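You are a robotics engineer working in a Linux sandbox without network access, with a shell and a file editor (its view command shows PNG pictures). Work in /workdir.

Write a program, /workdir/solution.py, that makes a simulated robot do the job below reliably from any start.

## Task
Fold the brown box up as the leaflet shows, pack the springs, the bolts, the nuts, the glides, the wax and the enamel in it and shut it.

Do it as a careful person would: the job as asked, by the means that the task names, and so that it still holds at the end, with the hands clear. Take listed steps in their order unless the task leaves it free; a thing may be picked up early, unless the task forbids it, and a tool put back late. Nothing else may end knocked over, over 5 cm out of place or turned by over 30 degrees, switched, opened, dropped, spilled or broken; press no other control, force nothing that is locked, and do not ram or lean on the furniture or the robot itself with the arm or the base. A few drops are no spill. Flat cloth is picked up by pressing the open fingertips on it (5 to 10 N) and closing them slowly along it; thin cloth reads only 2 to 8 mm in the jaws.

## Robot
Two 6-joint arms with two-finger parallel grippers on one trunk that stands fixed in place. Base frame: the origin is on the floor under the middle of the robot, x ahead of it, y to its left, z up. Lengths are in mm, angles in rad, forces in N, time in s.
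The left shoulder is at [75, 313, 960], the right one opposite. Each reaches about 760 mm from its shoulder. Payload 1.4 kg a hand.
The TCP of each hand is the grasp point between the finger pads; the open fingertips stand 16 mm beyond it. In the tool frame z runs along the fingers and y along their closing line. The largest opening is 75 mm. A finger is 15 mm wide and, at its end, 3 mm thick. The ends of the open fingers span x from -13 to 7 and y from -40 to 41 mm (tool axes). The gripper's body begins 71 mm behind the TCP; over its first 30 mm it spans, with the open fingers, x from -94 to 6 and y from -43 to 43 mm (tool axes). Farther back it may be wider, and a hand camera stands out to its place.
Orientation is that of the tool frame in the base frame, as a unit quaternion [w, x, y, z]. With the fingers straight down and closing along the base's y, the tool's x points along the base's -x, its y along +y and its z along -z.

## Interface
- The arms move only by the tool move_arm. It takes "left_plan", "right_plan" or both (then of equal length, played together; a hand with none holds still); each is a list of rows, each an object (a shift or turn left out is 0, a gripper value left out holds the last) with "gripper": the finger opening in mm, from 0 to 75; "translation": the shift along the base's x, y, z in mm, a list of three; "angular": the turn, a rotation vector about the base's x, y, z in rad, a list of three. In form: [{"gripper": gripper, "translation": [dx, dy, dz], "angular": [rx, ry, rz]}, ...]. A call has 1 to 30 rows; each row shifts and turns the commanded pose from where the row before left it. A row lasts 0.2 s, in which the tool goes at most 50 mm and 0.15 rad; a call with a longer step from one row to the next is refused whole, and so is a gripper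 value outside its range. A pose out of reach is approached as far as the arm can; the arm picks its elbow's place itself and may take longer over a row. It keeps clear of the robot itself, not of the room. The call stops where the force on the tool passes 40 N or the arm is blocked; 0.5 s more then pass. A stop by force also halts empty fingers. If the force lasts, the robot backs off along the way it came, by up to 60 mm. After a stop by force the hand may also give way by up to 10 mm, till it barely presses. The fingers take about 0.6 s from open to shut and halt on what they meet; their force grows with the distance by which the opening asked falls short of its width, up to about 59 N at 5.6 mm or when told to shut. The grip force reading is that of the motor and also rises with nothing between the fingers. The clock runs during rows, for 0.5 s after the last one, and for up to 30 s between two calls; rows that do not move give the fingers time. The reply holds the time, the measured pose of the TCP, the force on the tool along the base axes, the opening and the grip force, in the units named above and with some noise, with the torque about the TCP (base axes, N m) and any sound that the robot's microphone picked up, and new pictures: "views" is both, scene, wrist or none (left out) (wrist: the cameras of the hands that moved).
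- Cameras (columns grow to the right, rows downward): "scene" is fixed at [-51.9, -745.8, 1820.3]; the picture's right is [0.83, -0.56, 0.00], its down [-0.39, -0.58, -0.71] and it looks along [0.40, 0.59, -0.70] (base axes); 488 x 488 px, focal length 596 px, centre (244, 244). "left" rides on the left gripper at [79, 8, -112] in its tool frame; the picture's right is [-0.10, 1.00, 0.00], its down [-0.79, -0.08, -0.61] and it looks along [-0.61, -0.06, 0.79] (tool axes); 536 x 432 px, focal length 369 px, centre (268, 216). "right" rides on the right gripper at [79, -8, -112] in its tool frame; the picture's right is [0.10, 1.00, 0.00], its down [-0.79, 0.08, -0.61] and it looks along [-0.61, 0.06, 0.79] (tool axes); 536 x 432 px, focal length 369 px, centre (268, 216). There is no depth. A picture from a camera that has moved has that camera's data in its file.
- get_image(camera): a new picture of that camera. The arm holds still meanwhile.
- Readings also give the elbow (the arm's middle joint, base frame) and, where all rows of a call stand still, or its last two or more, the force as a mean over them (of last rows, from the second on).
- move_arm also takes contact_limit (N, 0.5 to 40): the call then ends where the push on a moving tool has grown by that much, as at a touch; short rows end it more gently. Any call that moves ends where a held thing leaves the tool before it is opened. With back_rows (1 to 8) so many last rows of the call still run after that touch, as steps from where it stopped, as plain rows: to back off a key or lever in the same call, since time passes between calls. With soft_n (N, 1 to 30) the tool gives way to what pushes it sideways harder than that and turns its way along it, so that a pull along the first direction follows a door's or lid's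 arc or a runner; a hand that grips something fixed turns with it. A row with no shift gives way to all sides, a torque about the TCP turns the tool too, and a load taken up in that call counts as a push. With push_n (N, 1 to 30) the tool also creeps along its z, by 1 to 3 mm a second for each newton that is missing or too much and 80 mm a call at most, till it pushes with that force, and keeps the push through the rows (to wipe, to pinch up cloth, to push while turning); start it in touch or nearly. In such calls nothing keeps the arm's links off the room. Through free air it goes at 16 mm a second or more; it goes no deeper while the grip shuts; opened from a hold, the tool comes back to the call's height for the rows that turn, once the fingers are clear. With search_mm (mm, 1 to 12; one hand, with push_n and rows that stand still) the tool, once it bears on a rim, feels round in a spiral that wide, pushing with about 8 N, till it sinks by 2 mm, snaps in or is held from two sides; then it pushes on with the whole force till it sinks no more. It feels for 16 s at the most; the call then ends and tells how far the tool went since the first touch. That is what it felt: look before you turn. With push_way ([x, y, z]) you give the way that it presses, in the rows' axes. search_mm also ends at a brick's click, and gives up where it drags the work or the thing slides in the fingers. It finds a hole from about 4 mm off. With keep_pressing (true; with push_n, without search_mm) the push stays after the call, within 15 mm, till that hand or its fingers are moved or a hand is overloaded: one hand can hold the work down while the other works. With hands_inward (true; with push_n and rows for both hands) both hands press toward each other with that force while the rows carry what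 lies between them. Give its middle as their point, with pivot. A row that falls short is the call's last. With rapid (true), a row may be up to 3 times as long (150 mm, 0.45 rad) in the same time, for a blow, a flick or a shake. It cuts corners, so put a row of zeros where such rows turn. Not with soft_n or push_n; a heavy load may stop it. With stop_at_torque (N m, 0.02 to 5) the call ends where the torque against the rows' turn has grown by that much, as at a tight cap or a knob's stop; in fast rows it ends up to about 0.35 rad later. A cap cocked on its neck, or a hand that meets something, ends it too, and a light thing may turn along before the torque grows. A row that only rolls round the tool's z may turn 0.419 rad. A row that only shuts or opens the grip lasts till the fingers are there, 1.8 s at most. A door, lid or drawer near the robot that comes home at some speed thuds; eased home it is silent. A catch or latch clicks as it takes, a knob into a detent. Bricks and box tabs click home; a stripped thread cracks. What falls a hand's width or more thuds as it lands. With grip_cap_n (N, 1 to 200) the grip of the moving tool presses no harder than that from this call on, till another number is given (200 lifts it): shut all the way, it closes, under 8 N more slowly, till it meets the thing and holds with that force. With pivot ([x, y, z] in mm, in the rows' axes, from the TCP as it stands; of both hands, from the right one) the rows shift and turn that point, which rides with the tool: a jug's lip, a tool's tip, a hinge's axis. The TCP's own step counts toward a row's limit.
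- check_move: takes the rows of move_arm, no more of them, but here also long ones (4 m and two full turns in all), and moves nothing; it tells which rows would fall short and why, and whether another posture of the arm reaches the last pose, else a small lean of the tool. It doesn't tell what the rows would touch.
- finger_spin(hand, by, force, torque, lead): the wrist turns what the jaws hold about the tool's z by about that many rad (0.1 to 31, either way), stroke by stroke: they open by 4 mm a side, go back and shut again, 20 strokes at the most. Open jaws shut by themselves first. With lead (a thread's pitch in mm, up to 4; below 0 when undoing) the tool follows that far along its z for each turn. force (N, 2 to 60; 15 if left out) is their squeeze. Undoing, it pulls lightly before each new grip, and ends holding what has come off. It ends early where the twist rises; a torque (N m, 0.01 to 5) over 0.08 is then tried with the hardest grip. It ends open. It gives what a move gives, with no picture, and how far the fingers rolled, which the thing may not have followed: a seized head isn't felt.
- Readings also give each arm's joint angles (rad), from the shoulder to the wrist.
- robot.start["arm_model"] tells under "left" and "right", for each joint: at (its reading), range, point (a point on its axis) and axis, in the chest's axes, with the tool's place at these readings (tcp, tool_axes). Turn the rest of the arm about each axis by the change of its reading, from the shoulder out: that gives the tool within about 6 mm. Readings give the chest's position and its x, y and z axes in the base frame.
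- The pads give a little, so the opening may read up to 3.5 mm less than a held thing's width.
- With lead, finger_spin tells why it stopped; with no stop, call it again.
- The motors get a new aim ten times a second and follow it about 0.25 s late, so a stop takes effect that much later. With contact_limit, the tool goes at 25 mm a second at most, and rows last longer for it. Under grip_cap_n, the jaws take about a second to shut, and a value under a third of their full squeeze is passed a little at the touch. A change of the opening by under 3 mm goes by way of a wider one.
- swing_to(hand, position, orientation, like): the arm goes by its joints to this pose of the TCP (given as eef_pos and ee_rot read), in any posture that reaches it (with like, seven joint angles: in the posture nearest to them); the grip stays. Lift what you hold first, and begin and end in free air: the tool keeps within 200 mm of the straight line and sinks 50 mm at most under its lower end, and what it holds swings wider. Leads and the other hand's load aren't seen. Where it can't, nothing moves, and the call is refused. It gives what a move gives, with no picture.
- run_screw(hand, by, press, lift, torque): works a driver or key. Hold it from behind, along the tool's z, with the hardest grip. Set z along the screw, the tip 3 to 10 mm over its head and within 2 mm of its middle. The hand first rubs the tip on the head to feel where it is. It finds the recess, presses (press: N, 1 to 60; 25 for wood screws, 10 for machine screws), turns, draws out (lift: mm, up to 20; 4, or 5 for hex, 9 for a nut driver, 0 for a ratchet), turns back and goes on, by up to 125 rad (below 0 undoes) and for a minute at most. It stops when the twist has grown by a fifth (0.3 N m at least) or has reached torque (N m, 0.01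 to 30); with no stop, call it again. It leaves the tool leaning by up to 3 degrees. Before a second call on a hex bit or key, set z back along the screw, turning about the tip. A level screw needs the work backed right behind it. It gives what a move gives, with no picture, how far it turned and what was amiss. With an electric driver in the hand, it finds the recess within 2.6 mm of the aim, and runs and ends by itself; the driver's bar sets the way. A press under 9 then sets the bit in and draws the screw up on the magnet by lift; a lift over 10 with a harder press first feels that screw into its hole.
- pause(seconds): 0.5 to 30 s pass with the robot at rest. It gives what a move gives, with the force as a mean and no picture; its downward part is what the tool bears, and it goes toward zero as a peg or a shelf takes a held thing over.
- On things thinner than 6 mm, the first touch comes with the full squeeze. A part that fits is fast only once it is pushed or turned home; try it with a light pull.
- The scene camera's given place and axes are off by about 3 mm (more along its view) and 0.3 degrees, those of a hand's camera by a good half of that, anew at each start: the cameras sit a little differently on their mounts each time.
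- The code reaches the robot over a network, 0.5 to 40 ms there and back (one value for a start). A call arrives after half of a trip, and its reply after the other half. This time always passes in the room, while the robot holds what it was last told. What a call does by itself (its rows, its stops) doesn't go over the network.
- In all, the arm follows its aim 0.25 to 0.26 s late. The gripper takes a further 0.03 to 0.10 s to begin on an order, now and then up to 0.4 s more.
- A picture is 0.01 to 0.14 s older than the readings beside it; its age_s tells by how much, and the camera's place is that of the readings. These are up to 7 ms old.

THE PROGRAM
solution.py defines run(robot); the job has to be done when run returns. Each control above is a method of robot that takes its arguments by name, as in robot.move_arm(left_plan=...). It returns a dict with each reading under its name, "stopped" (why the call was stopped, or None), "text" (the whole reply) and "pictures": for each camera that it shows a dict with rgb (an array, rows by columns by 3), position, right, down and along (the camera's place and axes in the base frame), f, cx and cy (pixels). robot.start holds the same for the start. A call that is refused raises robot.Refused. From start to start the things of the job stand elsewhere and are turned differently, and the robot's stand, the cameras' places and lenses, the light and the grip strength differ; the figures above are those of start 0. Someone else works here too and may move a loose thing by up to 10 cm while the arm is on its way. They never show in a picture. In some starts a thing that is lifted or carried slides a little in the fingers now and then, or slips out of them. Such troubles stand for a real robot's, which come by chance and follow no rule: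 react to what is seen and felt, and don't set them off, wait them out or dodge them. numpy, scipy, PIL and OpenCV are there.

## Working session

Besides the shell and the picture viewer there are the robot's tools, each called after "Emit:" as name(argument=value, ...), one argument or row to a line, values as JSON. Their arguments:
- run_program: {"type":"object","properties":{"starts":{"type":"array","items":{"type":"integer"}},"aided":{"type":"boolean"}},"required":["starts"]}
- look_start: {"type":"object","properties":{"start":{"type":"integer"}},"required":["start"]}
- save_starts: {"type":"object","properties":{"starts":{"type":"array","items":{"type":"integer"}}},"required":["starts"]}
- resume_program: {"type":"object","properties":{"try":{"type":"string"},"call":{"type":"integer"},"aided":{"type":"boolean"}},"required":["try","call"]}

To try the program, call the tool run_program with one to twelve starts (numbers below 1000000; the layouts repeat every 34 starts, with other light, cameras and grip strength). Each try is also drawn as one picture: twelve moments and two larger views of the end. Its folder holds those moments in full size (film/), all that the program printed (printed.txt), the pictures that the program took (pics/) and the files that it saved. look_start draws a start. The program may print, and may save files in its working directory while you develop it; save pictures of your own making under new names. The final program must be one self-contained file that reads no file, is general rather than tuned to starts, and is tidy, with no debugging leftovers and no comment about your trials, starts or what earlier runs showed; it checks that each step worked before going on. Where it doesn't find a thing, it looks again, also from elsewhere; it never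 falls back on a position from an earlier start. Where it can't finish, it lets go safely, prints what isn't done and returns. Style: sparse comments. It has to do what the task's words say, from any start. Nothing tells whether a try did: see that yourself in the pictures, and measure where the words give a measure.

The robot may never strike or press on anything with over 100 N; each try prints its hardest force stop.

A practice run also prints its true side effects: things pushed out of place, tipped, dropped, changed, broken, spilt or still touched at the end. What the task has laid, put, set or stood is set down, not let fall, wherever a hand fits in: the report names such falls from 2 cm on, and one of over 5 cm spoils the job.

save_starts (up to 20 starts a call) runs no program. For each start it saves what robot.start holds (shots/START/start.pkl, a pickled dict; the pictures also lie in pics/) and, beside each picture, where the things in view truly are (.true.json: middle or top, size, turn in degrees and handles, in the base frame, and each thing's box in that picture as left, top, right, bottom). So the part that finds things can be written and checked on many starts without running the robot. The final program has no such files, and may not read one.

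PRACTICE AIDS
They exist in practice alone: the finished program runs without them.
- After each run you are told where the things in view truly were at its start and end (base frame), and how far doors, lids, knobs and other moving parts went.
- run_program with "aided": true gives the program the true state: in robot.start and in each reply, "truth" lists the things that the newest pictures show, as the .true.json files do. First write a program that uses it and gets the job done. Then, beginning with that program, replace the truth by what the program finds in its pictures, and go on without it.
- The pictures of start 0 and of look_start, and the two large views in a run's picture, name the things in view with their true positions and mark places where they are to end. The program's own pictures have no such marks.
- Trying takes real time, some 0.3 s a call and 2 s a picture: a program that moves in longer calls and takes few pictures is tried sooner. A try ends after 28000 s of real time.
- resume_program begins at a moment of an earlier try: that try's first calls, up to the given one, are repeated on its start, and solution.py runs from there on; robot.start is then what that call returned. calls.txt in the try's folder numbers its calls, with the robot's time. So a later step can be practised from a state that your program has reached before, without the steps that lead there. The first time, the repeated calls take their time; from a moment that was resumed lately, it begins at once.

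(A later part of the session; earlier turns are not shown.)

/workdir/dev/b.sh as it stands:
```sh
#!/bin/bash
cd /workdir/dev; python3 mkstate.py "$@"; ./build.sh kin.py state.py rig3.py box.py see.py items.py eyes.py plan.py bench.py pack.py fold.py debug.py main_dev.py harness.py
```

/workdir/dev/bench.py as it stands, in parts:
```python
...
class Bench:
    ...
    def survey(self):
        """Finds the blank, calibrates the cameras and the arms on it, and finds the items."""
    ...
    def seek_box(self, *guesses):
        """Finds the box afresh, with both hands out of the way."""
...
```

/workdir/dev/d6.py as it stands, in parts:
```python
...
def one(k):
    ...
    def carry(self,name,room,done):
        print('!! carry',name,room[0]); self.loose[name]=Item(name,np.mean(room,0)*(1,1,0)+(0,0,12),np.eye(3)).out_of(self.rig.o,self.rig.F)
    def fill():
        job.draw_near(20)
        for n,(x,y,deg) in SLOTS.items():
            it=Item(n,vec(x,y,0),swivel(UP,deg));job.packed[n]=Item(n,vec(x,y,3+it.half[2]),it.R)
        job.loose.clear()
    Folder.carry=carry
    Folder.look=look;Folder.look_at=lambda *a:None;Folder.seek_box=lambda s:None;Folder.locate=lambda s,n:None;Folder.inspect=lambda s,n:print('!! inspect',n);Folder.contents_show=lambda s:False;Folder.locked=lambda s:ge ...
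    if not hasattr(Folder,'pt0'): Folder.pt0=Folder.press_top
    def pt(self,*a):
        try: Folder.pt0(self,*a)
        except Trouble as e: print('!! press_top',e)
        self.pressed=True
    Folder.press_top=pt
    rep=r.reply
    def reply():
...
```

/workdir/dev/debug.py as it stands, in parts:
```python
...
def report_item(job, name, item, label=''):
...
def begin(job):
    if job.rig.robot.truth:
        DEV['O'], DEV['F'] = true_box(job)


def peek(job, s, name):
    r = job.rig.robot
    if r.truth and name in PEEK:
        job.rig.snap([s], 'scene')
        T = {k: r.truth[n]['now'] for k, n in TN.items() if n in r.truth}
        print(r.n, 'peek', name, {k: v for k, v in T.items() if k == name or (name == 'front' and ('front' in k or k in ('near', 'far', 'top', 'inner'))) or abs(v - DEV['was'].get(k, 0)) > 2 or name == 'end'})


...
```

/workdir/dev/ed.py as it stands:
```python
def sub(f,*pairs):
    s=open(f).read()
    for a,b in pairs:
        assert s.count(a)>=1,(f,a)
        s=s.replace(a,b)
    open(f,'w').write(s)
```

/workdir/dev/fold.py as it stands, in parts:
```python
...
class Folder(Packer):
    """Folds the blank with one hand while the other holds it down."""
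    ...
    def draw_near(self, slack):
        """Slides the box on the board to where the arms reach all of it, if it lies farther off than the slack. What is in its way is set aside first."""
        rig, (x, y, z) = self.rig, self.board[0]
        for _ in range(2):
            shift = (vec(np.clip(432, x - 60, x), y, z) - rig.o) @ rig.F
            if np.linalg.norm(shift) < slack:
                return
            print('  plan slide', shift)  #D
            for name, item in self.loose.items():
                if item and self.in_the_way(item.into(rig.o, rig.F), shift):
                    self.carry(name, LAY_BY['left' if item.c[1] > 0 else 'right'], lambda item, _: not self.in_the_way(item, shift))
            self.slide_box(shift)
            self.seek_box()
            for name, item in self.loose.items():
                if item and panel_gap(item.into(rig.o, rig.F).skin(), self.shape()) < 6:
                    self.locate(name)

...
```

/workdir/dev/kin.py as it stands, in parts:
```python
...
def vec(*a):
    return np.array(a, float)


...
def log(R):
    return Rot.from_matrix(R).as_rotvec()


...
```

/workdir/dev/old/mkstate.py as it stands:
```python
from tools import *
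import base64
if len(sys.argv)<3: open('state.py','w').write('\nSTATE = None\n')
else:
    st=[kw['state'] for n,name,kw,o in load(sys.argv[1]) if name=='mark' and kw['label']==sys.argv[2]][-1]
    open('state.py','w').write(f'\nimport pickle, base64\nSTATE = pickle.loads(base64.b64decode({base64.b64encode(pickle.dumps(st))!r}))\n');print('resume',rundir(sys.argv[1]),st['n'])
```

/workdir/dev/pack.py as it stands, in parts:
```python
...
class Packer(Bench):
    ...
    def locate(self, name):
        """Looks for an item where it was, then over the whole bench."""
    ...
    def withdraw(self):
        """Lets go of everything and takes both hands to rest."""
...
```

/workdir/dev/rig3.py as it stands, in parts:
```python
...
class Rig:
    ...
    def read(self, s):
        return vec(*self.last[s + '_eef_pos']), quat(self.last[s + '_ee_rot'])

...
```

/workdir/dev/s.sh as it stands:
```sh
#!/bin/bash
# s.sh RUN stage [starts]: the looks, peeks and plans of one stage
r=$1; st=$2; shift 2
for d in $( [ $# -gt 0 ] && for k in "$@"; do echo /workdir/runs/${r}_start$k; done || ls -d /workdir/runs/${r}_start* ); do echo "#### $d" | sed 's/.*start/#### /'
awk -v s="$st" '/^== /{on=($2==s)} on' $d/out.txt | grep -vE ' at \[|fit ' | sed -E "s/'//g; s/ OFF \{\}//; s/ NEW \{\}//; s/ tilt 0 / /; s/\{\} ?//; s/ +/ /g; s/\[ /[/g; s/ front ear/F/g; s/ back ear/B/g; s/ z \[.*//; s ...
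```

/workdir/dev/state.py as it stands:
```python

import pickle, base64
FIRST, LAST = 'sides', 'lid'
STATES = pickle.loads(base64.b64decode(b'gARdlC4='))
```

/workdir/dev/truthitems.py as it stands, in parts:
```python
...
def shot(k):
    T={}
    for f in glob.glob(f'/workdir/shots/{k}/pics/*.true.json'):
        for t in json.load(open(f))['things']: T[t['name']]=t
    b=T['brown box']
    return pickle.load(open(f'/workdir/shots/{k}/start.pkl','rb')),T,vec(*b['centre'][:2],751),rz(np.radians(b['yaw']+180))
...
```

```bash
cd /workdir/dev; cat bench.py; cat debug.py harness.py main.py
```

```text
# where each hand's camera looks at the flat blank (x, y), with the hand's roll and tilt
SURVEY = {'left': ((0, 110, 0, 0), (-30, 100, 80, 0), (20, 10, 45, 15), (-40, -20, 0, 30), (30, 130, -45, 10), (-10, 60, -90, 0), (0, 200, -60, 20), (-90, 280, 0, 0), (70, 290, 0, 0)),
          'right': ((0, -270, 0, 0), (-30, -250, -80, 0), (20, -120, -45, 15), (-40, -40, 0, 30), (30, -280, 45, 10), (-10, -170, 90, 0), (0, -370, 60, 20), (-90, -440, 0, 0), (70, -450, 0, 0))}


class Bench:
    """What is known of the box and the items, how the hands get about, and how they look."""

    def __init__(self, robot):
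        self.rig = Rig(robot)
        self.rig.o = vec(0, 0, BOARD_TOP)
        self.board, self.scene = (vec(2000, 0, BOARD_TOP), np.eye(3)), None
        self.angle, self.latched = dict(FLAT), set()
        self.loose, self.packed, self.tried = {}, {}, []

    def planner(self, without=None):
        items = {**{name: item.into(self.rig.o, self.rig.F) for name, item in self.loose.items() if item}, **self.packed}
        return Planner(self.rig, self.board[0], [item for name, item in items.items() if name != without])

    def shape(self, **changes):
        return frames({**self.angle, **changes})

    def bearing(self, s, spot):
        away = self.rig.F.T @ (self.rig.F @ spot + self.rig.o - (60, 300 * SIGN[s], 0))
        return np.degrees(np.arctan2(away[1], away[0]))

    def rest_way(self, s, back=0):
        rig = self.rig
        Q = rz(np.arcsin(min(.64, (rig.wall - 385) / 390)) if s == 'left' else -.7 - back / 300)
        return Way(rig.F.T @ (vec(60, 300 * SIGN[s], 930 + back) + Q[:, 0] * 275 - rig.o), rig.F.T @ Q @ DOWN)

    def parked(self, s):
        return np.linalg.norm(self.rig.here(s).p - self.rest_way(s).p) < 25

    def park(self, s):
        if not self.parked(s):
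            self.travel(s, self.rest_way(s))

    def aside(self, s, w):
        """The same pose, moved toward the arm's own side of the table."""
        rig = self.rig
        p = rig.F @ w.p + rig.o - (60, 300 * SIGN[s], 0)
        shift = SIGN[s] * np.clip(-SIGN[s] * p[1] - 40, 0, 150)
        yaw = np.arctan2(p[1] + shift, p[0]) - np.arctan2(p[1], p[0])
        return w.but(p=w.p + rig.F[1] * shift, R=rz(yaw) @ w.R)

    def passing(self, s, w):
        """A pose on the way, drawn toward the middle of the arm's reach till it is clear of the stand, the wall and the leaflet."""
        radius = np.hypot(*(self.rig.F @ w.p + self.rig.o)[:2] - (60, 300 * SIGN[s]))
        planner, inward = self.planner(), level(self.bearing(s, w.p)) * np.sign(340 - radius)
        return max((w.by(inward * mm) for mm in (0, 20, 40, 60)), key=lambda v: min(12, planner.room(s, v, {})[0]))

    def above(self, s, w, height):
        """The pose raised to a height, and drawn in a little if the arm would be stretched out there."""
        ways = [w.by(UP * max(0, height - w.p[2]) - level(self.bearing(s, w.p)) * mm) for mm in (0, 5, 10, 15, 20)]
        return next((v for v in ways if self.rig.joints(s, v, 1)[2] > .02), ways[0])

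    def travel(self, s, w, height=100, **kw):
        """Up, across (by the arm's own side if the other arm is in the way) and on to a pose above w."""
        rig = self.rig
        start, end = self.above(s, rig.here(s), height), self.above(s, w.slack().but(p=w.tcp() + w.R @ TIP, at=TIP), height)
        for a, b in ((start, end), (self.aside(s, start), self.aside(s, end))):
            q0, q1 = rig.joints(s, a)[0], rig.joints(s, b)[0]
            n = int(abs(q1 - q0).max() / .25) + 1
            ways = [start, a]
            for k in range(1, n):
                p, R = fk(s, q0 + (q1 - q0) * k / n)
                p = rig.F.T @ (p + R @ TIP - rig.o)
                ways.append(self.passing(s, Way((*p[:2], a.p[2] + (b.p[2] - a.p[2]) * k / n), rig.F.T @ R, w.grip)))
            ways += [b, end]
            gaps = [ball_gap(arm_balls(s, rig.joints(s, v, 1)[0]), rig.balls(OTHER[s])) for v in ways]
            if min(gaps) > min(gaps[0], gaps[-1], 60) - 2:
                break
        return rig.go({s: [v for v, u in zip(ways, ways[1:] + [None]) if v is not u]}, **kw)

    def scene_view(self, screens=()):
        return View(self.rig.last['pictures']['scene'], *self.scene, (1, .05), [self.rig.balls(s) for s in SIGN], screens)

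    def look_at(self, s, spot, roll=0, tilt=0, at=(-18, 0, 139)):
        """Takes a hand's camera to where it sees a spot, as near to the given roll and tilt as it can, for a picture."""
        bearing, placed = self.bearing(s, spot), self.shape()
        options = []
        for lean in (-20, 0, 10, 20, 30, 40):
            for more in (0, -30, 30, -60, 60, -90, 90):
                R = swivel(np.cross(level(bearing), UP), lean) @ aim(-UP, level(bearing + 180 + roll + more))
                w = Way(spot, R, 75, at=at)
                w = Way(w.tcp() + R @ TIP, R, 75)
                w = w.by(UP * max(0, 100 - w.p[2]))
                options.append((abs(lean - tilt) / 8 + abs(more) / 20, s, [(w, placed)], w))
        for *_, w in self.planner().best(options)[:1]:
            self.park(OTHER[s])
            if self.travel(s, w, rest=4, views='wrist'):
                return Shot(self.rig, s)

    def survey(self):
        """Finds the blank, calibrates the cameras and the arms on it, and finds the items."""
        rig = self.rig
        self.scene = camera_pose(rig.last['pictures']['scene'])
        for tries in range(5):
            views = [self.scene_view()]
            found = find_blank(views[0])
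            if found:
                rig.wall = found[0][1] + 525
                if tries:
                    break
            for s in SIGN:
                self.travel(s, self.rest_way(s, 40 * tries).but(grip=75))
            rig.snap(SIGN, 'scene')
        else:
            raise Trouble('the blank is not to be seen')
        self.board = rig.o, rig.F = found
        self.scene = views[0].c, views[0].R
        for s in SIGN:
            for shift in (0, 25, -25):
                shots = [self.look_at(s, vec(x + shift, y - abs(shift) * SIGN[s], 0), roll, tilt) for x, y, roll, tilt in SURVEY[s]]
                shots = [shot for shot in shots if shot]
                x, agree = calibrate(shots, *found)
                if agree >= 6:
                    break
            else:
                raise Trouble(f'the {s} camera does not make out the blank')
            rig.cal[s] = x
            views += [shot.view(x) for shot in shots[-4:]]
            self.park(s)
        self.loose = {name: find_item(name, views, self.board, rig.o) for name in ITEMS}

    def look(self, s, *guesses, loaded=False):
        """Updates the box's place and crease angles from the cameras, trusting that of hand s most.

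        Each guess names creases that may have turned far, with their ranges; the one that fits best is taken."""
        rig = self.rig
        hands = [s] + [OTHER[s]] * (not self.parked(OTHER[s]))
        rig.snap(hands, 'both')
        views = [Shot(rig, hand, loaded or hand != s).view(rig.cal[hand], (.4, .12) if hand == s else (1.5, .4)) for hand in hands] + [self.scene_view()]

        def best(stray):
            found = []
            for loose in guesses or [{}]:
                free = [name for name, deg in self.angle.items() if (abs(deg) > 5 or PARTS[name][0] in loose) and name not in self.latched]
                found.append(Sighting(views, rig.o, rig.F, self.angle, loose, free, stray))
            return max(found, key=lambda seen: seen.points * (1.5 - .5 / max(seen.share, .1)))
        seen = best(7)
        if seen.share < .72:
            wide = best(26)
            seen = wide if wide.points > seen.points * 1.12 else seen
        if seen.points < 40 or seen.share < .36:
            print('  lost', seen.points, seen.share)  #D
            raise Trouble('the box is not to be made out')
        rig.o, rig.F, self.angle = seen.o, seen.F, seen.angle
        report(self, seen, seen.support)  #D
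        return seen

    def seek_box(self, *guesses):
        """Finds the box afresh, with both hands out of the way."""
        rig = self.rig
        for s in SIGN:
            self.park(s)
        rig.snap(SIGN, 'scene')
        rig.o, rig.F = find_box(self.scene_view(), rig.o, rig.F, self.angle)
        print('  seek', rig.o - self.board[0], np.degrees(log(rig.F)[2]))  #D
        self.look_at('left', vec(-40, 60, 0), 0, 15, (-35, 0, 150))
        self.look('left', *guesses)


TN = {'near': 'right side', 'far': 'left side', 'front': 'front wall', 'top': 'wall top', 'inner': 'inner wall', 'back': 'back wall', 'lid': 'lid', 'flap': 'lid flap',
      'near wing': 'right lid wing', 'far wing': 'left lid wing', **{f'{a} {e} ear': f'{b} {e} ear' for a, b in (('near', 'right'), ('far', 'left')) for e in ('front', 'back')}}
PEEK = ('end', 'near', 'far', 'near wing', 'far wing', 'front')
DEV = {'o': None, 'was': {}}


def true_box(job):
    b = job.rig.robot.truth.get('brown box')
    return b and (vec(*b['centre'][:2], 751), rz(np.radians(b['yaw'] + 180)))


def report(job, seen, loose):
    r = job.rig.robot
    if not r.truth:
        print(r.n, f'look {seen.points:.0f} {seen.share:.2f}', job.rig.o[:2], {k: f'{seen.angle[k]:.0f} s{seen.support[k]:.0f}' for k in loose})
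        return
    O, F = true_box(job)
    T = {k: r.truth[n]['now'] for k, n in TN.items() if n in r.truth}
    moved, err = O - DEV['O'], (job.rig.o - job.board[0]) - (O - DEV['O'])
    print(r.n, f'look {seen.points:.0f} {seen.share:.2f} moved', moved[:2], 'err', err[:2], f'{np.degrees(log(job.rig.F @ job.board[1].T @ DEV["F"] @ F.T)[2]):.1f} tilt {r.truth["brown box"]["tilt"]}',
          {k: f'{seen.angle[k]:.0f}/{T.get(k)} s{seen.support[k]:.0f}' for k in loose},
          'OFF', {k: f'{seen.angle[k]:.0f}/{v}' for k, v in T.items() if k not in loose and abs(seen.angle[k] - v) > 4},
          'NEW', {k: v for k, v in T.items() if k not in loose and abs(v - DEV['was'].get(k, 0)) > 3})
    DEV['was'].update({k: v for k, v in T.items() if k in loose or abs(v - DEV['was'].get(k, 0)) > 3})


def report_item(job, name, item, label=''):
    r = job.rig.robot
    t = r.truth.get(name)
    if item is None or not t or 'O' not in DEV:
        print(r.n, label, name, item and item.c, t and t['centre'])
        return
    own = item.into(*job.board)
    c = DEV['F'].T @ (vec(*t['centre']) - DEV['O'])
    yaw = (np.degrees(np.arctan2(own.R[1, 0], own.R[0, 0]) + log(DEV['F'])[2]) - t['yaw'] + 90) % 180 - 90
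    print(r.n, label, name, 'true', c, 'err', own.c - c, f'yaw {yaw * (not is_round(name)):.0f} tilt {item.tilt():.0f}/{t["tilt"]}')


def begin(job):
    if job.rig.robot.truth:
        DEV['O'], DEV['F'] = true_box(job)


def peek(job, s, name):
    r = job.rig.robot
    if r.truth and name in PEEK:
        job.rig.snap([s], 'scene')
        T = {k: r.truth[n]['now'] for k, n in TN.items() if n in r.truth}
        print(r.n, 'peek', name, {k: v for k, v in T.items() if k == name or (name == 'front' and ('front' in k or k in ('near', 'far', 'top', 'inner'))) or abs(v - DEV['was'].get(k, 0)) > 2 or name == 'end'})


def _show(self, label, s):
    g = self.goal[s]
    h = self.here(s, g.at, True)
    print(f'{self.robot.n} {label} {s[0]} at', h.p, 'err', h.p - g.p, np.degrees(log(h.R @ g.R.T)), 'push', self.push(s, g.at))


Rig.show = _show


import pickle as _pk, time as _tm


class _Logged:
    def __init__(self, robot):
        self._r = robot
        self.start = robot.start
        self.Refused = robot.Refused
        self._f = open('log.pkl', 'wb')
        self.n, self.t0 = 0, _tm.time()
        self.truth = {}
        self._note('start', {}, robot.start)

    def _note(self, name, kw, out):
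        o = dict(out)
        o['pictures'] = {c: {**{k: v for k, v in p.items() if k != 'rgb'}, 'png': cv2.imencode('.png', p['rgb'])[1]}
                         for c, p in out.get('pictures', {}).items()}
        self.last_truth = out.get('truth', []) or []
        for t in self.last_truth:
            self.truth[t['name'].replace('brown box ', '')] = t
        _pk.dump((self.n, name, kw, o), self._f)
        self._f.flush()
        for k in out:
            if 'sound' in k or 'heard' in k: print('   HEARD', self.n, k, out[k])

    def mark(self, label, **data):
        _pk.dump((self.n, 'mark', dict(label=label, **data), {}), self._f)
        self._f.flush()

    def __getattr__(self, name):
        fn = getattr(self._r, name)

        def call(**kw):
            if _tm.time() > self.t0 + 80 * 60:
                raise TimeoutError('budget')
            out = fn(**kw)
            self.n += 1
            self._note(name, kw, out)
            return out
        return call


_run = run


def run(robot):
    import sys, traceback
    np.set_printoptions(precision=1, suppress=True, linewidth=200)
    out, sys.stdout = sys.stdout, open('out.txt', 'w', buffering=1)
    try:
        _run(_Logged(robot))
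    except Exception:
        traceback.print_exc(file=sys.stdout)
        print(traceback.format_exc()[-300:], file=out)
    sys.stdout = out
    print(' '.join(l.strip()[:70] for l in open('out.txt') if l.startswith('!!') or l.startswith('Not done'))[-300:])


def run(robot):
    job = Folder(robot)
    begin(job)
    job.survey()
    for name, item in job.loose.items():
        if not item:
            job.locate(name)
        report_item(job, name, job.loose[name], 'survey')
    stages = [('sides', job.fold_sides), ('ears', job.fold_ears), ('front', job.fold_front)] + [(name, job.pack, name) for name in ITEMS]
    stages += [('wings', job.stand_up, 'far wing', 'near wing', 'flap'), ('lid', job.close)]
    for label, step, *args in stages:
        print('==', label, robot.n, round(job.rig.last['time']))
        try:
            step(*args)
        except Trouble as e:
            print('!!', label, e)
            job.withdraw()
            if label == 'sides':
                break
        except Exception:
            import traceback
            print('!! crash', label, traceback.format_exc())
            job.withdraw()
    job.withdraw()
    peek(job, 'left', 'end')
    print('== end', robot.n, round(job.rig.last['time']))
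```

```bash
cd /workdir/dev; cat rig3.py plan.py
```

```text
FLEX = vec(0, 0.03, 0.11, 0.33, 0.53, 0)
PLAY = vec(0, 0.11, 0.15, 0.14, 0.12, 0)
MASSES = vec(1.2, 1.0, 0.45, 0.4, 0.7) * 9.81e-3
STIFF = vec(200, 330, 300, 12, 12, 9)
STICK = np.radians([.13, .25, .2, .5, .42, .55])
TIP = vec(0, 0, 16)
UP = vec(0, 0, 1)
OTHER = {'left': 'right', 'right': 'left'}


class Trouble(Exception):
    pass


def true_pose(side, q, x, load=0):
    """Where the tool truly is, given joint readings, the arm's calibration x and outside torques."""
    pts, axes, p, R = chain(side, q)
    cs = np.array([(pts[1] + pts[2]) / 2, (pts[2] + pts[3]) / 2, (pts[3] + pts[4]) / 2, pts[4] + R[:, 2] * 20, pts[4] + R @ vec(5, 0, 70)])
    t = np.zeros(6)
    for j in range(1, 6):
        d = MASSES[j - 1:] @ (cs[j - 1:] - pts[j])
        t[j] = d[0] * axes[j][1] - d[1] * axes[j][0]
    t = t - load
    p, R = fk(side, q + np.radians(x[:6] + FLEX * t + PLAY * np.tanh(t / .05)))
    B = turn(np.radians(x[9:12]))
    o = vec(60, 300 * SIGN[side], 920)
    return B @ (p - o) + o + x[6:9], B @ R


def unit(v):
    return np.asarray(v, float) / np.linalg.norm(v)


def aim(z, x):
    z = unit(z)
    x = unit(vec(*x) - z * (z @ x))
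    return np.array([x, np.cross(z, x), z]).T


def swivel(axis, deg):
    return turn(np.asarray(axis) * np.radians(deg))


def level(deg):
    return vec(np.cos(np.radians(deg)), np.sin(np.radians(deg)), 0)


class Way:
    """A hand's goal: the tool point `at` lies at p, with axes R, and pushes with `force`."""

    def __init__(self, p, R, grip=None, force=(0, 0, 0), at=TIP):
        self.p, self.R, self.grip, self.force, self.at = vec(*p), R, grip, vec(*force), vec(*at)

    def but(self, **kw):
        return Way(**{**self.__dict__, **kw})

    def by(self, d):
        return self.but(p=self.p + d)

    def slack(self):
        return self.but(force=(0, 0, 0))

    def tcp(self):
        return self.p - self.R @ self.at


class Rig:
    """Both arms, moved in a working frame with origin o and axes F."""

    def __init__(self, robot):
        self.robot = robot
        self.last = robot.start
        self.cal = {s: np.zeros(18) for s in SIGN}
        self.o, self.F = vec(0, 0, 0), np.eye(3)
        self.cmd = {s: self.read(s) for s in SIGN}
        self.aim = {s: self.q(s) for s in SIGN}
        self.drag = {s: np.zeros(6) for s in SIGN}
        self.goal = {}
        self.sounds, self.slipped = [], False
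        self.wall = max(leftmost(self.balls('left')) + 20, 510)

    def read(self, s):
        return vec(*self.last[s + '_eef_pos']), quat(self.last[s + '_ee_rot'])

    def q(self, s):
        return np.delete(self.last[s + '_joint angles'], 2)

    def balls(self, s):
        return arm_balls(s, self.q(s), self.last[s + '_grip_width'])

    def strain(self, s):
        return STIFF * (ik(s, *self.cmd[s])[0] - ik(s, *self.read(s))[0] - self.drag[s])

    def here(self, s, at=TIP, loaded=False):
        q = self.q(s)
        p, R = true_pose(s, q, self.cal[s], self.strain(s) if loaded else 0)
        p = p + self.read(s)[0] - fk(s, q)[0]
        return Way(self.F.T @ (p + R @ at - self.o), self.F.T @ R, at=at)

    def push(self, s, at=TIP):
        """The force that the tool exerts, from how far the joints trail their aims."""
        pts, axes, p, R = chain(s, self.q(s))
        doubt = STIFF * np.maximum(STICK, .004)
        J = np.cross(axes, p + R @ at - pts) / 1000
        return self.F.T @ np.linalg.lstsq(J / doubt[:, None], self.strain(s) / doubt, rcond=None)[0]

    def joints(self, s, w, rounds=3):
        """Joint readings at which the hand is truly at w, the torques for its push, and the margin of reach."""
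        R = self.F @ w.R
        p = self.F @ w.tcp() + self.o
        pr, Rr = p, R
        for _ in range(rounds):
            q = ik(s, pr, Rr)[0]
            pts, axes, p0, R0 = chain(s, q)
            tau = (np.cross(p0 + R0 @ w.at - pts, self.F @ w.force) * axes).sum(1) / 1000
            pt, Rt = true_pose(s, q, self.cal[s], tau)
            pr, Rr = p - (pt - p0), R0 @ Rt.T @ R
        q, m = ik(s, pr, Rr)
        return q, tau, m

    def command(self, s, w):
        q, tau, _ = self.joints(s, w)
        if _ < 0: print('  REACH', s, w.p, np.degrees(q), round(_, 2))  #D
        if w is not self.goal.get(s):
            self.drag[s] = np.clip(self.drag[s] + 4 * (q - self.aim[s]), -STICK, STICK)
        self.aim[s], self.goal[s] = q, w
        return fk(s, q + tau / STIFF + self.drag[s])

    def guard(self, stations):
        """Refuses a move on which the arms would come too near each other."""
        now = {s: self.q(s) for s in SIGN}
        least = min(10, ball_gap(*[arm_balls(s, now[s]) for s in SIGN]) - 3)
        for station in stations:
            then = {**now, **{s: self.joints(s, w, 1)[0] for s, w in station.items()}}
            for k in (.33, .67, 1):
                if ball_gap(*[arm_balls(s, now[s] + k * (then[s] - now[s])) for s in SIGN]) < least:
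                    raise Trouble('the arms would meet')
            now = then

    def go(self, goals, step=35, rot=.12, rest=0, views='none', **kw):
        """Moves the hands through their lists of ways; False if the move ended early."""
        goals, self.slipped = {s: g if isinstance(g, list) else [g] for s, g in goals.items()}, False
        plans, passed = {s: [] for s in goals}, {s: [self.cmd[s]] for s in goals}
        stations = [{s: g[min(k, len(g) - 1)] for s, g in goals.items()} for k in range(max(map(len, goals.values())))]
        self.guard(stations)
        for station in stations:
            legs = {}
            for s, w in station.items():
                p, R = self.command(s, w)
                legs[s] = p - self.cmd[s][0], log(R @ self.cmd[s][1].T), w.grip
            n = int(max(1, *[np.ceil(max(np.linalg.norm(d) / step, np.linalg.norm(a) / rot)) for d, a, _ in legs.values()]))
            for s, (d, a, grip) in legs.items():
                # the robot rounds each row, so only rounded rows add up to a known pose
                shifts, twist = np.diff(np.outer(np.linspace(0, 1, n + 1), d).round(1), axis=0).round(1), (a / n).round(4)
                for shift in shifts:
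                    row = {'translation': shift.tolist(), 'angular': twist.tolist()}
                    plans[s].append(row if grip is None else {**row, 'gripper': float(grip)})
                    self.cmd[s] = self.cmd[s][0] + shift, turn(twist) @ self.cmd[s][1]
                    passed[s].append(self.cmd[s])
        n = len(plans[s]) + rest
        for i in range(0, n, 30):
            rows = {s + '_plan': (p + [{}] * rest)[i:i + 30] for s, p in plans.items()}
            self.note(self.robot.move_arm(**rows, views=views if i + 30 >= n else 'none', **kw))
            why = self.last['stopped'] or ''
            if why or any('out of reach' in key for key in self.last):
                print('  STOP', why[:85], [(k, self.last[k]) for k in self.last if 'out of reach' in k])  #D
                if 'blocked' in why and leftmost(self.balls('left')) > self.wall - 45:
                    self.wall = leftmost(self.balls('left')) - 5
                self.slipped, row = 'held thing' in why, re.search(r'row (\d+)', why)
                done = i + (int(row[1]) if row else 30)
                for s in SIGN:
                    self.pin(s, passed[s][min(done, len(passed[s]) - 1)] if self.slipped and s in goals else self.read(s))
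                return False
        return True

    def note(self, reply):
        self.last = reply
        self.sounds += re.findall('[a-z]+', str(reply.get('heard', '')))

    def pin(self, s, pose):
        """A stop leaves the commanded pose unknown; a swing to a stated pose close by settles it."""
        for p, R in (pose, self.read(s), (self.read(s)[0] + 3 * UP, self.read(s)[1])):
            try:
                self.note(self.robot.swing_to(hand=s, position=p.tolist(), orientation=np.roll(Rot.from_matrix(R).as_quat(), 1).tolist(), like=self.last[s + '_joint angles']))
            except self.robot.Refused:
                print('  refused', s)  #D
                continue
            if not self.last['stopped']:
                self.cmd[s] = p, R
                return
        self.cmd[s] = self.read(s)

    def reach(self, s, ways, tol=1., **kw):
        """Goes to a pose in free air and works off what joint friction leaves."""
        ok = self.go({s: ways}, rest=3, **kw)
        w = self.goal[s]
        for _ in range(3):
            if not ok or abs(w.p - self.here(s, w.at).p).max() < tol:
                break
            e = self.aim[s] - ik(s, *self.read(s))[0]
            fresh = np.where(e * self.drag[s] > 0, self.drag[s] + e, np.sign(e) * STICK * .8)
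            self.drag[s] = np.where(abs(e) > vec(1, 1, 1.5, 2.5, 2.5, 5) * 1e-3, fresh, self.drag[s])
            ok = self.go({s: w}, rest=2)
        return ok

    def snap(self, hands, views):
        self.note(self.robot.move_arm(**{s + '_plan': [{}] for s in hands}, views=views))

    def wait(self, seconds):
        self.note(self.robot.pause(seconds=seconds))


class Planner:
    """Rates hand poses by the room (mm) that they leave to joint limits, the robot's stand, the wall, the leaflet, the box and loose items."""

    def __init__(self, rig, board, items):
        self.rig, self.board, self.items = rig, board, items

    def room(self, s, w, placed, skip=(), clear_of_tip=34, beside=None):
        rig = self.rig
        q, tau, margin = rig.joints(s, w, 1)
        if margin < 0:
            return margin * 100 - 20, None
        aimed = q + tau / STIFF
        cloud = arm_balls(s, q, w.grip)
        if w.force.any():
            cloud = np.r_[cloud, arm_balls(s, aimed, w.grip)]
            margin = min(margin, ik(s, *fk(s, aimed))[1])
        stand = (np.hypot(np.maximum(cloud[:, 0] - 162, 0), np.maximum(cloud[:, 2] - 893, 0)) - cloud[:, 3])[cloud[:, 2] > 815].min()
        own = hand_cloud(w.grip)
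        hand = own @ w.R.T + w.tcp()
        loose = min([item.gaps(hand).min() for item in self.items if np.linalg.norm(item.c - w.p) < 220], default=99)
        hand = hand[own[:, 2] < 16 - clear_of_tip]
        world = hand @ rig.F.T + rig.o - self.board
        leaflet = (200 + .3 * world[:, 2] - world[:, 0])[abs(world[:, 1]) < 260].min(initial=99)
        room = min(margin * 100, stand - 6, (rig.wall - leftmost(cloud)) / 3, leaflet - 5, loose - 4, hand[:, 2].min() - 3, panel_gap(hand, placed, skip) - 2)
        return room if beside is None else min(room, (ball_gap(cloud, beside) - 12) / 1.5), cloud

    def rate(self, s, path, **kw):
        """Least room along a list of (way, panel frames), and the points that the arm sweeps."""
        least, clouds = 15, []
        for w, placed in path:
            room, cloud = self.room(s, w, placed, **kw)
            least = min(least, room)
            if cloud is None or least < -5:
                return min(least, -6), None
            clouds.append(cloud)
        return least, np.concatenate(clouds)

    def best(self, options, **kw):
        """options: (cost, side, path, payload); gives the workable ones, best first, with room and swept points."""
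        rated = []
        for cost, s, path, payload in sorted(options, key=lambda o: o[0]):
            if len(rated) >= 24 and 15 - cost < sorted(r[0] for r in rated)[-24]:
                break
            room, cloud = self.rate(s, path, **kw)
            if cloud is not None:
                rated.append((room - cost, room, cost, s, cloud, payload))
        return sorted(rated, key=lambda r: -r[0])

    def holds(self, s, spots, shapes, force):
        """Ways of pressing a closed hand on one of the spots, clear of the box in all its shapes."""
        out = []
        for spot in spots:
            away = self.rig.F.T @ (self.rig.F @ spot + self.rig.o - (60, 300 * SIGN[s], 0))
            bearing = np.degrees(np.arctan2(away[1], away[0]))
            for tilt, off in [(0, 0)] + [(t, o) for t in (15, 28, 38, 47) for o in (-70, -35, 0, 35, 70)]:
                for roll in (-90, -45, 0, 45, 90):
                    R = swivel(np.cross(level(bearing + off), UP), tilt) @ aim(-UP, level(bearing + 180 + roll))
                    if R[2, 0] > .3:
                        continue
                    w = Way(spot, R, 0, (0, 0, -force), (-6 * np.clip(R[2, 0] * 8, -1, 1), 0, 16))
                    room, cloud = self.room(s, w, shapes[0], clear_of_tip=20)
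                    if room > 0:
                        hand = hand_cloud(0)
                        hand = hand[hand[:, 2] < -4] @ R.T + w.tcp()
                        room = min(room, 15, *[panel_gap(hand, placed) - 2 for placed in shapes])
                        out.append((room, tilt / 15, w, cloud))
        return out

    def pair(self, options, spots, shapes, force, **kw):
        """The best worker out of the options, with a way for the other hand to hold the blank meanwhile.

        spots(payload) lists (cost, place) for the holding hand."""
        best, known = (-1e9,), {}
        for score, room, cost, s, cloud, payload in self.best(options, **kw)[:24]:
            if score < best[0]:
                break
            for price, spot in spots(payload):
                key = (s, *spot)
                if score - price < best[0]:
                    continue
                if key not in known:
                    known[key] = self.holds(OTHER[s], [vec(*spot)], shapes, force)
                for space, lean, w, points in known[key]:
                    if min(room, space) - cost - price - lean > best[0]:
                        apart = (ball_gap(cloud, points) - 12) / 1.5
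                        least = min(room, space, apart)
                        best = max(best, (least - cost - price - lean - 20 * (least < 0), least, s, payload, w), key=lambda b: b[0])
        if len(best) == 1 or best[1] < -3:
            raise Trouble('no room for the hands')
        return best[1:]
```

```bash
cd /workdir/dev; grep -n "    def \|^def \|^class " pack.py; sed -n '/def withdraw/,$p' pack.py; cat mkstate.py | head -30; head -20 kin.py
```

```text
12:def fingers(grip):
17:def fits_in(item):
23:class Tray:
26:    def __init__(self, rig, item, others, room=ROOM, margin=3):
39:    def paint(self, plane, item, value, margin):
44:    def under(self, plane, spots, points):
48:    def place(self, s, held, width):
55:    def search(self, s, held, width):
66:    def at_turn(self, s, held, width, R, price):
90:def in_hand(item, w, axis):
98:def grasps(item, height_under):
122:def backed(w, mm):
126:class Packer(Bench):
129:    def height_under(self, P):
132:    def raised(self, w, mm):
138:    def standing(self):
141:    def choose(self, name, tray, keep=None):
161:    def screens(self):
166:    def spot(self, name, view):
173:    def glance(self, name, s):
177:    def peer(self, name, place, roll=0, tilt=0):
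184:    def locate(self, name):
200:    def lower(self, s, w, height):
212:    def nudge(self, name):
221:        def options():
233:                        def way(mm, R=R, d=d):
257:    def pick(self, name, tray):
292:    def let_go(self, s, grip):
302:    def set_down(self):
310:    def withdraw(self):
328:    def edge_away(self, s):
338:    def put(self, name, s, held, width, tray):
362:    def carry(self, name, room, done):
382:    def pack(self, name):
383:        def done(item, tray):
389:    def pack_all(self):
    def withdraw(self):
        """Lets go of everything and takes both hands to rest."""
        rig = self.rig
        if self.carrier:
            self.set_down()
        busy = [s for s in SIGN if not self.parked(s)]
        for s in busy:
            width = rig.last[s + '_grip_width']
            now = rig.here(s, loaded=True).but(grip=min(75, width + 20) if width > 1.5 else None)
            rig.go({s: now}, step=6, rest=3)
            if now.p[2] < 90:
                with suppress(Trouble):
                    rig.go({s: self.above(s, backed(now, 35), 0)}, step=10)
        for s in sorted(busy, key=lambda s: -SIGN[s] * rig.here(s).p[1]) * 3:
            with suppress(Trouble):
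                self.edge_away(s)
                self.park(s)

    def edge_away(self, s):
        """Moves a hand up and outward in short steps till it is well clear of the other arm."""
        rig = self.rig
        for _ in range(5):
            other, now = rig.balls(OTHER[s]), rig.here(s)
            if ball_gap(rig.balls(s), other) > 25:
                break
            steps = [now.by(d) for d in grid((-15, 0, 15), (0, 20 * SIGN[s]), (5, 20)) if rig.joints(s, now.by(d), 1)[2] > 0]
            rig.go({s: max(steps, key=lambda w: ball_gap(arm_balls(s, rig.joints(s, w, 1)[0]), other), default=now)}, step=10, rest=1)

    def put(self, name, s, held, width, tray):
        """Sets the held item down in the box. Where it lands on another's edge, it tries again with more room."""
        rig, placed = self.rig, tray.place(s, held, width)
        for margin in (7, 11, None):
            if not placed:
                break
            w = placed[1]
            hang = max(((TIP - held.skin()) @ R[2]).max() for R in (rig.here(s).R, w.R))
            if not self.travel(s, w, height=75 + hang, rest=2):
                break
            self.look(s)
            if not rig.reach(s, self.raised(w, 26), tol=1.5, step=15) or rig.last[s + '_grip_width'] < width - 6:
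                break
            placed = self.lower(s, w, 26) > 9 and margin and Tray(rig, self.loose[name], tray.others, tray.room, margin).place(s, held, width)
            if not placed:
                self.carrier = None
        now = rig.here(s, loaded=True)
        self.loose[name] = held.out_of(now.tcp(), now.R).toppled().out_of(rig.o, rig.F)
        report_item(self, name, self.loose[name], 'put')  #D
        if self.carrier:
            self.set_down()
        else:
            self.let_go(s, width + 12)

    def carry(self, name, room, done):
        """Takes an item to the box or a lay-by, as often as it takes till it is seen to lie as it should."""
        rig, seen = self.rig, False
        for _ in range(8):
            if not seen:
                self.locate(name)
            item = self.loose[name].into(rig.o, rig.F)
            others = self.packed if room is ROOM else {other.name: other for other in self.planner(name).items}
            tray = Tray(rig, item, others, room)
            if done(item, tray):
                return item
            got, seen = self.pick(name, tray), False
            if got:
                self.put(name, *got, tray)
                felt = self.loose[name]
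                seen = self.glance(name, got[0]) or self.peer(name, felt.into(rig.o, rig.F).c, 30)
                if seen and np.linalg.norm(seen.c - felt.c) < 15 and felt.tilt() < 60:
                    self.loose[name] = Item(name, felt.c + (seen.c - felt.c) * (.4, .4, 0), felt.R, seen.sightings)
        raise Trouble(f'the {name} cannot be put in place')

    def pack(self, name):
        def done(item, tray):
            wedged = (abs(item.c[:2]) < 92).all() and item.skin()[:, 2].max() < 58
            return fits_in(item) or wedged and not self.choose(name, tray)
        self.packed[name] = self.carry(name, ROOM, done)
        del self.loose[name]

    def pack_all(self):
        for name in list(ITEMS) * 2:
            print('==', name, self.rig.robot.n)  #D
            try:
                if name in self.loose:
                    self.pack(name)
            except Trouble as why:
                print(f'{name}: {why}')
                self.withdraw()
                self.seek_box()
        if self.loose:
            raise Trouble('not packed: ' + ', '.join(self.loose))
"""mkstate.py FIRST LAST [state files]: which stages to run, and the saved states to begin from."""
import base64,pickle,sys
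a=sys.argv[1:] or ['sides','lid']
S=[pickle.load(open(f,'rb')) for f in a[2:]]
open('state.py','w').write(f'\nimport pickle, base64\nFIRST, LAST = {a[0]!r}, {a[1]!r}\nSTATES = pickle.loads(base64.b64decode({base64.b64encode(pickle.dumps(S))!r}))\n')
import re
from contextlib import suppress
from copy import copy
from functools import lru_cache
from itertools import product

import numpy as np
import cv2
from scipy.ndimage import gaussian_filter1d as smooth
from scipy.optimize import least_squares
from scipy.spatial.distance import cdist
from scipy.spatial.transform import Rotation as Rot

DOWN = np.diag([-1.0, 1.0, -1.0])
LIMITS = np.array([[-2.58, 3.02], [-1.535, 2.059], [0.035, 3.054], [-1.535, 1.535], [0.035, 3.106], [-2.059, 2.059]])
UPPER, FORE, FORE_BEND, WRIST = 264.0, 252.3, 0.2403, 74.0
TCP_OFF = np.array([44.0, 0.0, 166.4])
SIGN = {'left': 1.0, 'right': -1.0}
```

```bash
cd /workdir/dev; cat > main.py <<'EOF'


def run(robot):
    job = Folder(robot)
    begin(job)  #D
    steps = [('finding the things', job.take_stock), ('the side walls', job.fold_sides), ('the ears', job.fold_ears),
             ('the front wall', job.fold_front), ('packing', job.fill), ('the wings and the flap', job.fold_lid_flaps), ('shutting the lid', job.close)]
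    try:
        while steps:
            stage(job, len(steps))  #D
            job.persist(steps[0][1])
            steps.pop(0)
    except Exception as why:
        crashed(why)  #D
        print(f'Not done: {", ".join(label for label, _ in steps)} ({why})')
    with suppress(Trouble, robot.Refused):
        job.withdraw()
    peek(job, 'left', 'end'), stage(job, 0)  #D
EOF
cat >> debug.py <<'EOF'


def stage(job, left):
    import time
    print('==', ['end', 'lid', 'wings', 'fill', 'front', 'ears', 'sides', 'survey'][left], job.rig.robot.n, round(job.rig.last['time']), 'cpu', round(time.process_time()), time.strftime('%H:%M:%S'))


def crashed(why):
    import traceback
    print('!!', why if isinstance(why, Trouble) else traceback.format_exc())
EOF
cat > e2_.py <<'EOF'
from ed import sub
sub('pack.py',('''    def pack_all(self):
''','''    def take_stock(self):
        if not self.loose:
            self.survey()
        for name, item in self.loose.items():
            if not item:
                with suppress(Trouble):
                    self.locate(name)
            report_item(self, name, self.loose[name], 'survey')  #D

    def persist(self, step):
        """Carries out a step; where it breaks off, frees the hands, finds the box again and takes it up anew."""
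        for _ in range(2):
            try:
                return step()
            except Trouble as why:
                print('!! persist', end=' ')  #D
                print(why)
            self.withdraw()
            if self.loose or self.packed:
                with suppress(Trouble):
                    self.seek_box()
        step()

    def pack_all(self):
'''))
sub('fold.py',("shift = (vec(np.clip(432, x - 60, x), y, z) - rig.o) @ rig.F","shift = (vec(np.clip(np.interp(y, (100, 170), (432, 404)), x - 64, x), y, z) - rig.o) @ rig.F"))
sub('d6.py',("Folder.seek_box=lambda s:None","Folder.seek_box=lambda s,*g:None"))
EOF
python3 e2_.py; cat mock.py | head -60; sed -i 's/ state.py / /; s/main_dev.py/main.py/; s/python3 mkstate.py "$@"; //' b.sh; cat b.sh; ./b.sh; export OMP_NUM_THREADS=1 OPENBLAS_NUM_THREADS=1; time python3 d6.py 18 17
```

```text
import sys,time,pickle
exec(open('/workdir/solution.py').read())
np.set_printoptions(precision=1,suppress=True,linewidth=200)
class Mock:
    class Refused(Exception): pass
    def __init__(self,start):
        self.start={k:v for k,v in start.items()};self.n=0;self.t=0;self.truth={}
        self.pose={s:(vec(*start[s+'_eef_pos']),quat(start[s+'_ee_rot'])) for s in SIGN};self.grip={s:start[s+'_grip_width'] for s in SIGN}
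        self.trail=[]
    def reply(self):
        self.n+=1;o={'stopped':None,'time':self.t,'pictures':{},'text':''}
        for s in SIGN:
            p,R=self.pose[s];q,m=ik(s,p,R)
            if m<0: print('   MOCK out of reach',s,p,round(m,2))
            o.update({s+'_eef_pos':p.tolist(),s+'_ee_rot':np.roll(Rot.from_matrix(R).as_quat(),1).tolist(),s+'_joint angles':np.insert(q,2,0).tolist(),s+'_grip_width':self.grip[s],s+'_contact_force':[0,0,0],s+'_finger_force':0})
        return o
    def move_arm(self,left_plan=None,right_plan=None,**kw):
        for s,plan in (('left',left_plan),('right',right_plan)):
            for r in plan or []:
                p,R=self.pose[s];d=vec(*r.get('translation',(0,0,0)));a=vec(*r.get('angular',(0,0,0)))
                assert np.linalg.norm(d)<=50 and np.linalg.norm(a)<=.15 and len(plan)<=30 and 0<=r.get('gripper',0)<=75,(r,len(plan))
                self.pose[s]=p+d,turn(a)@R;self.grip[s]=r.get('gripper',self.grip[s])
                q,m=ik(s,*self.pose[s])
                if m<0: print('   MOCK row out of reach',s,self.pose[s][0],round(m,2))
                self.trail.append((self.n,s,*self.pose[s],self.grip[s]))
        if left_plan and right_plan: assert len(left_plan)==len(right_plan)
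        self.t+=.2*len(left_plan or right_plan)+.5
        return self.reply()
    def pause(self,seconds): self.t+=seconds;return self.reply()
    def swing_to(self,hand,position,orientation,like=None): self.pose[hand]=vec(*position),quat(orientation);return self.reply()
    def mark(self,*a,**k): pass
#!/bin/bash
cd /workdir/dev; ./build.sh kin.py rig3.py box.py see.py items.py eyes.py plan.py bench.py pack.py fold.py debug.py main.py harness.py
18 calls 608 t 1631 cpu 49 {'wall': (88, 0), 'leaf': (77, 353), 'stand': (47, 329)} ['far back ear R 3.0']
  plan slide [-64.    2.2   0. ]
  REACH right [ 144.2 -117.    99.9] [27.  71.8 29.  49.  80.  87.5] -0.01
   MOCK row out of reach right [592.4  54.6 853.3] -0.01
  plan beside (13.0, 15, 2.0)
17 calls 596 t 1603 cpu 56 {'wall': (90, 0), 'leaf': (13, 98), 'stand': (-1, 13)} ['near wing R 2.4']
  plan beside (15.0, 15, 0.0)

real	0m57.013s
user	1m44.620s
sys	0m0.189s
```

```bash
cd /workdir/dev; W=200 ./s.sh 058 ears 18 | head -50
```

```text
#### 18
== ears 153 464 cpu 69 08:26:21
 plan farF left room 12.2
158 look 141 0.86 err [2.1 0.5] -0.0 OFF {nearF: 0/-26.2, nearB: 0/-26.1} NEW {nearB: -26.1}
167 look 180 0.75 err [1.4 0.1] 0.3 {farF: 90/89.9 s5} OFF {nearF: 0/-26.2, nearB: 0/-26.1}
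 plan nearB right room 14.9
175 look 165 0.79 err [2.6 -0.7] 0.1 OFF {nearF: 0/-26.1, nearB: 0/-26.1} NEW {far: 82.9}
 STOP stopped in row 10 (right hand): the force on the tool passed its limit []
nearB: a hand was stopped
188 look 207 0.89 err [0.9 0.8] 0.7 {nearB: 4/2.9 s6} OFF {nearF: 0/-26.1}
 plan nearF left room 14.1
194 look 165 0.83 err [1.1 -0.7] 0.9 OFF {nearF: 0/-26.1}
200 look 217 0.83 err [1.2 0.2] 0.3 {nearF: 94/94.0 s2} NEW {near: 94.3}
205 look 278 0.85 err [-0 0.5] 0.7 {nearF: 94/94.0 s6}
 plan farB left room 1.8
214 look 136 0.75 err [2.1 0.6] 0.8 OFF {near: 95/74.3, nearF: 94/54.8} NEW {near: 74.3, nearF: 54.8}
farB: the arms would meet
223 look 203 0.84 err [1.7 1.1] 0.0 {farB: -12/-12.0 s7} OFF {near: 95/73.3, nearF: 94/54.7}
 plan nearB right room 11.1
230 look 173 0.72 err [1.7 0.1] -0.1 OFF {near: 93/73.4, nearF: 95/54.7}
238 look 230 0.81 err [2.1 0.1] 0.0 {nearB: 91/90.0 s5} OFF {nearF: 96/54.6} NEW {near: 87.1}
 plan farB left room 1.3
249 look 124 0.70 err [1.9 0.9] 0.1 OFF {near: 87/66.1, nearF: 95/54.6} NEW {near: 66.1}
farB: the arms would meet
258 look 201 0.85 err [2.4 2.5] 0.8 {farB: -12/-12.0 s7} OFF {near: 90/73.6, nearF: 95/54.5, nearB: 96/89.9} NEW {near: 73.6}
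 plan farB left room 2.0
264 look 141 0.83 err [1.4 -0.5] 0.8 OFF {near: 91/73.6, nearF: 95/54.5, nearB: 97/89.9}
farB: the arms would meet
278 look 210 0.86 err [0.9 1.4] 0.9 {farB: -12/-11.9 s7} OFF {near: 92/73.6, nearF: 95/54.5, nearB: 99/89.9}
 plan farB left room 1.5
286 look 148 0.86 err [2.3 0.3] 0.8 OFF {near: 89/73.6, nearF: 95/54.5, nearB: 98/89.9}
farB: the arms would meet
294 look 193 0.84 err [1.3 1.2] 0.9 {farB: -12/-11.9 s7} OFF {near: 92/73.6, nearF: 95/54.4, nearB: 99/89.9}
!! ears the farB does not stay in
```

```bash
cd /workdir/dev; cat truthitems.py | head -30; cat > q1.py <<'EOF'
exec(open('mock.py').read());exec(open('truthitems.py').read())
for k in range(34):
    try:
        S,T,O,F=shot(k);print(k,O[:2],round(np.degrees(log(F)[2]),1),end=' | ')
    except Exception as e: print(k,'none',end=' | ')
EOF
python3 q1.py
```

```text
import json,glob
def shot(k):
    T={}
    for f in glob.glob(f'/workdir/shots/{k}/pics/*.true.json'):
        for t in json.load(open(f))['things']: T[t['name']]=t
    b=T['brown box']
    return pickle.load(open(f'/workdir/shots/{k}/start.pkl','rb')),T,vec(*b['centre'][:2],751),rz(np.radians(b['yaw']+180))
def true_item(t,O,F):
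    c=vec(*t['centre']);R=rz(np.radians(t['yaw']))
    p=(F.T@(c-O))[:2]
    beyond=np.r_[BOARD_OUTLINE.min(0)-p,p-BOARD_OUTLINE.max(0)]
    out=F@vec(*COMPASS[(12,18,0,6)[beyond.argmax()]],0)
    return Item(t['name'],c,turn(np.cross(UP,out)*np.radians(t['tilt']))@R)
FOLDED={**FLAT,**{n:90. for n in PARTS if n.split()[0] in ('near','far','front','top','inner') and 'wing' not in n}}
0 [489. 143.] 0.0 | 1 [410.  52.] 0.0 | 2 [460. 152.] 0.0 | 3 [501.  48.] -1.0 | 4 [410.  52.] 0.0 | 5 [448. 120.] -1.0 | 6 [448. 172.] 1.0 | 7 [360.  38.] 0.0 | 8 [410.  14.] -0.0 | 9 [510.  47.] 0.0 | 10 [410.  52.] 0.0 | 11 [360. 102.] 0.0 | 12 [503.  51.] 0.0 | 13 [460. 102.] 0.0 | 14 [449. 136.] -0.0 | 15 [460. 102.] 0.0 | 16 [410.  52.] 0.0 | 17 [360. 152.] 0.0 | 18 [497. 150.] 2.0 | 19 [461.  96.] -0.0 | 20 none | 21 none | 22 none | 23 none | 24 none | 25 none | 26 none | 27 none | 28 none | 29 none | 30 none | 31 none | 32 none | 33 none | 
```

Emit:
save_starts(
  starts=[20,21,22,23,24,25,26,27,28,29,30,31,32,33],
)

```text
shots/20: start.pkl, pics/000_scene.true.json, pics/000_right.true.json, pics/000_left.true.json
shots/21: start.pkl, pics/000_scene.true.json, pics/000_right.true.json, pics/000_left.true.json
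shots/22: start.pkl, pics/000_scene.true.json, pics/000_right.true.json, pics/000_left.true.json
shots/23: start.pkl, pics/000_scene.true.json, pics/000_right.true.json, pics/000_left.true.json
shots/24: start.pkl, pics/000_scene.true.json, pics/000_right.true.json, pics/000_left.true.json
shots/25: start.pkl, pics/000_scene.true.json, pics/000_right.true.json, pics/000_left.true.json
shots/26: start.pkl, pics/000_scene.true.json, pics/000_right.true.json, pics/000_left.true.json
shots/27: start.pkl, pics/000_scene.true.json, pics/000_right.true.json, pics/000_left.true.json
shots/28: start.pkl, pics/000_scene.true.json, pics/000_right.true.json, pics/000_left.true.json
shots/29: start.pkl, pics/000_scene.true.json, pics/000_right.true.json, pics/000_left.true.json
shots/30: start.pkl, pics/000_scene.true.json, pics/000_right.true.json, pics/000_left.true.json
shots/31: start.pkl, pics/000_scene.true.json, pics/000_right.true.json, pics/000_left.true.json
shots/32: start.pkl, pics/000_scene.true.json, pics/000_right.true.json, pics/000_left.true.json
shots/33: start.pkl, pics/000_scene.true.json, pics/000_right.true.json, pics/000_left.true.json
```

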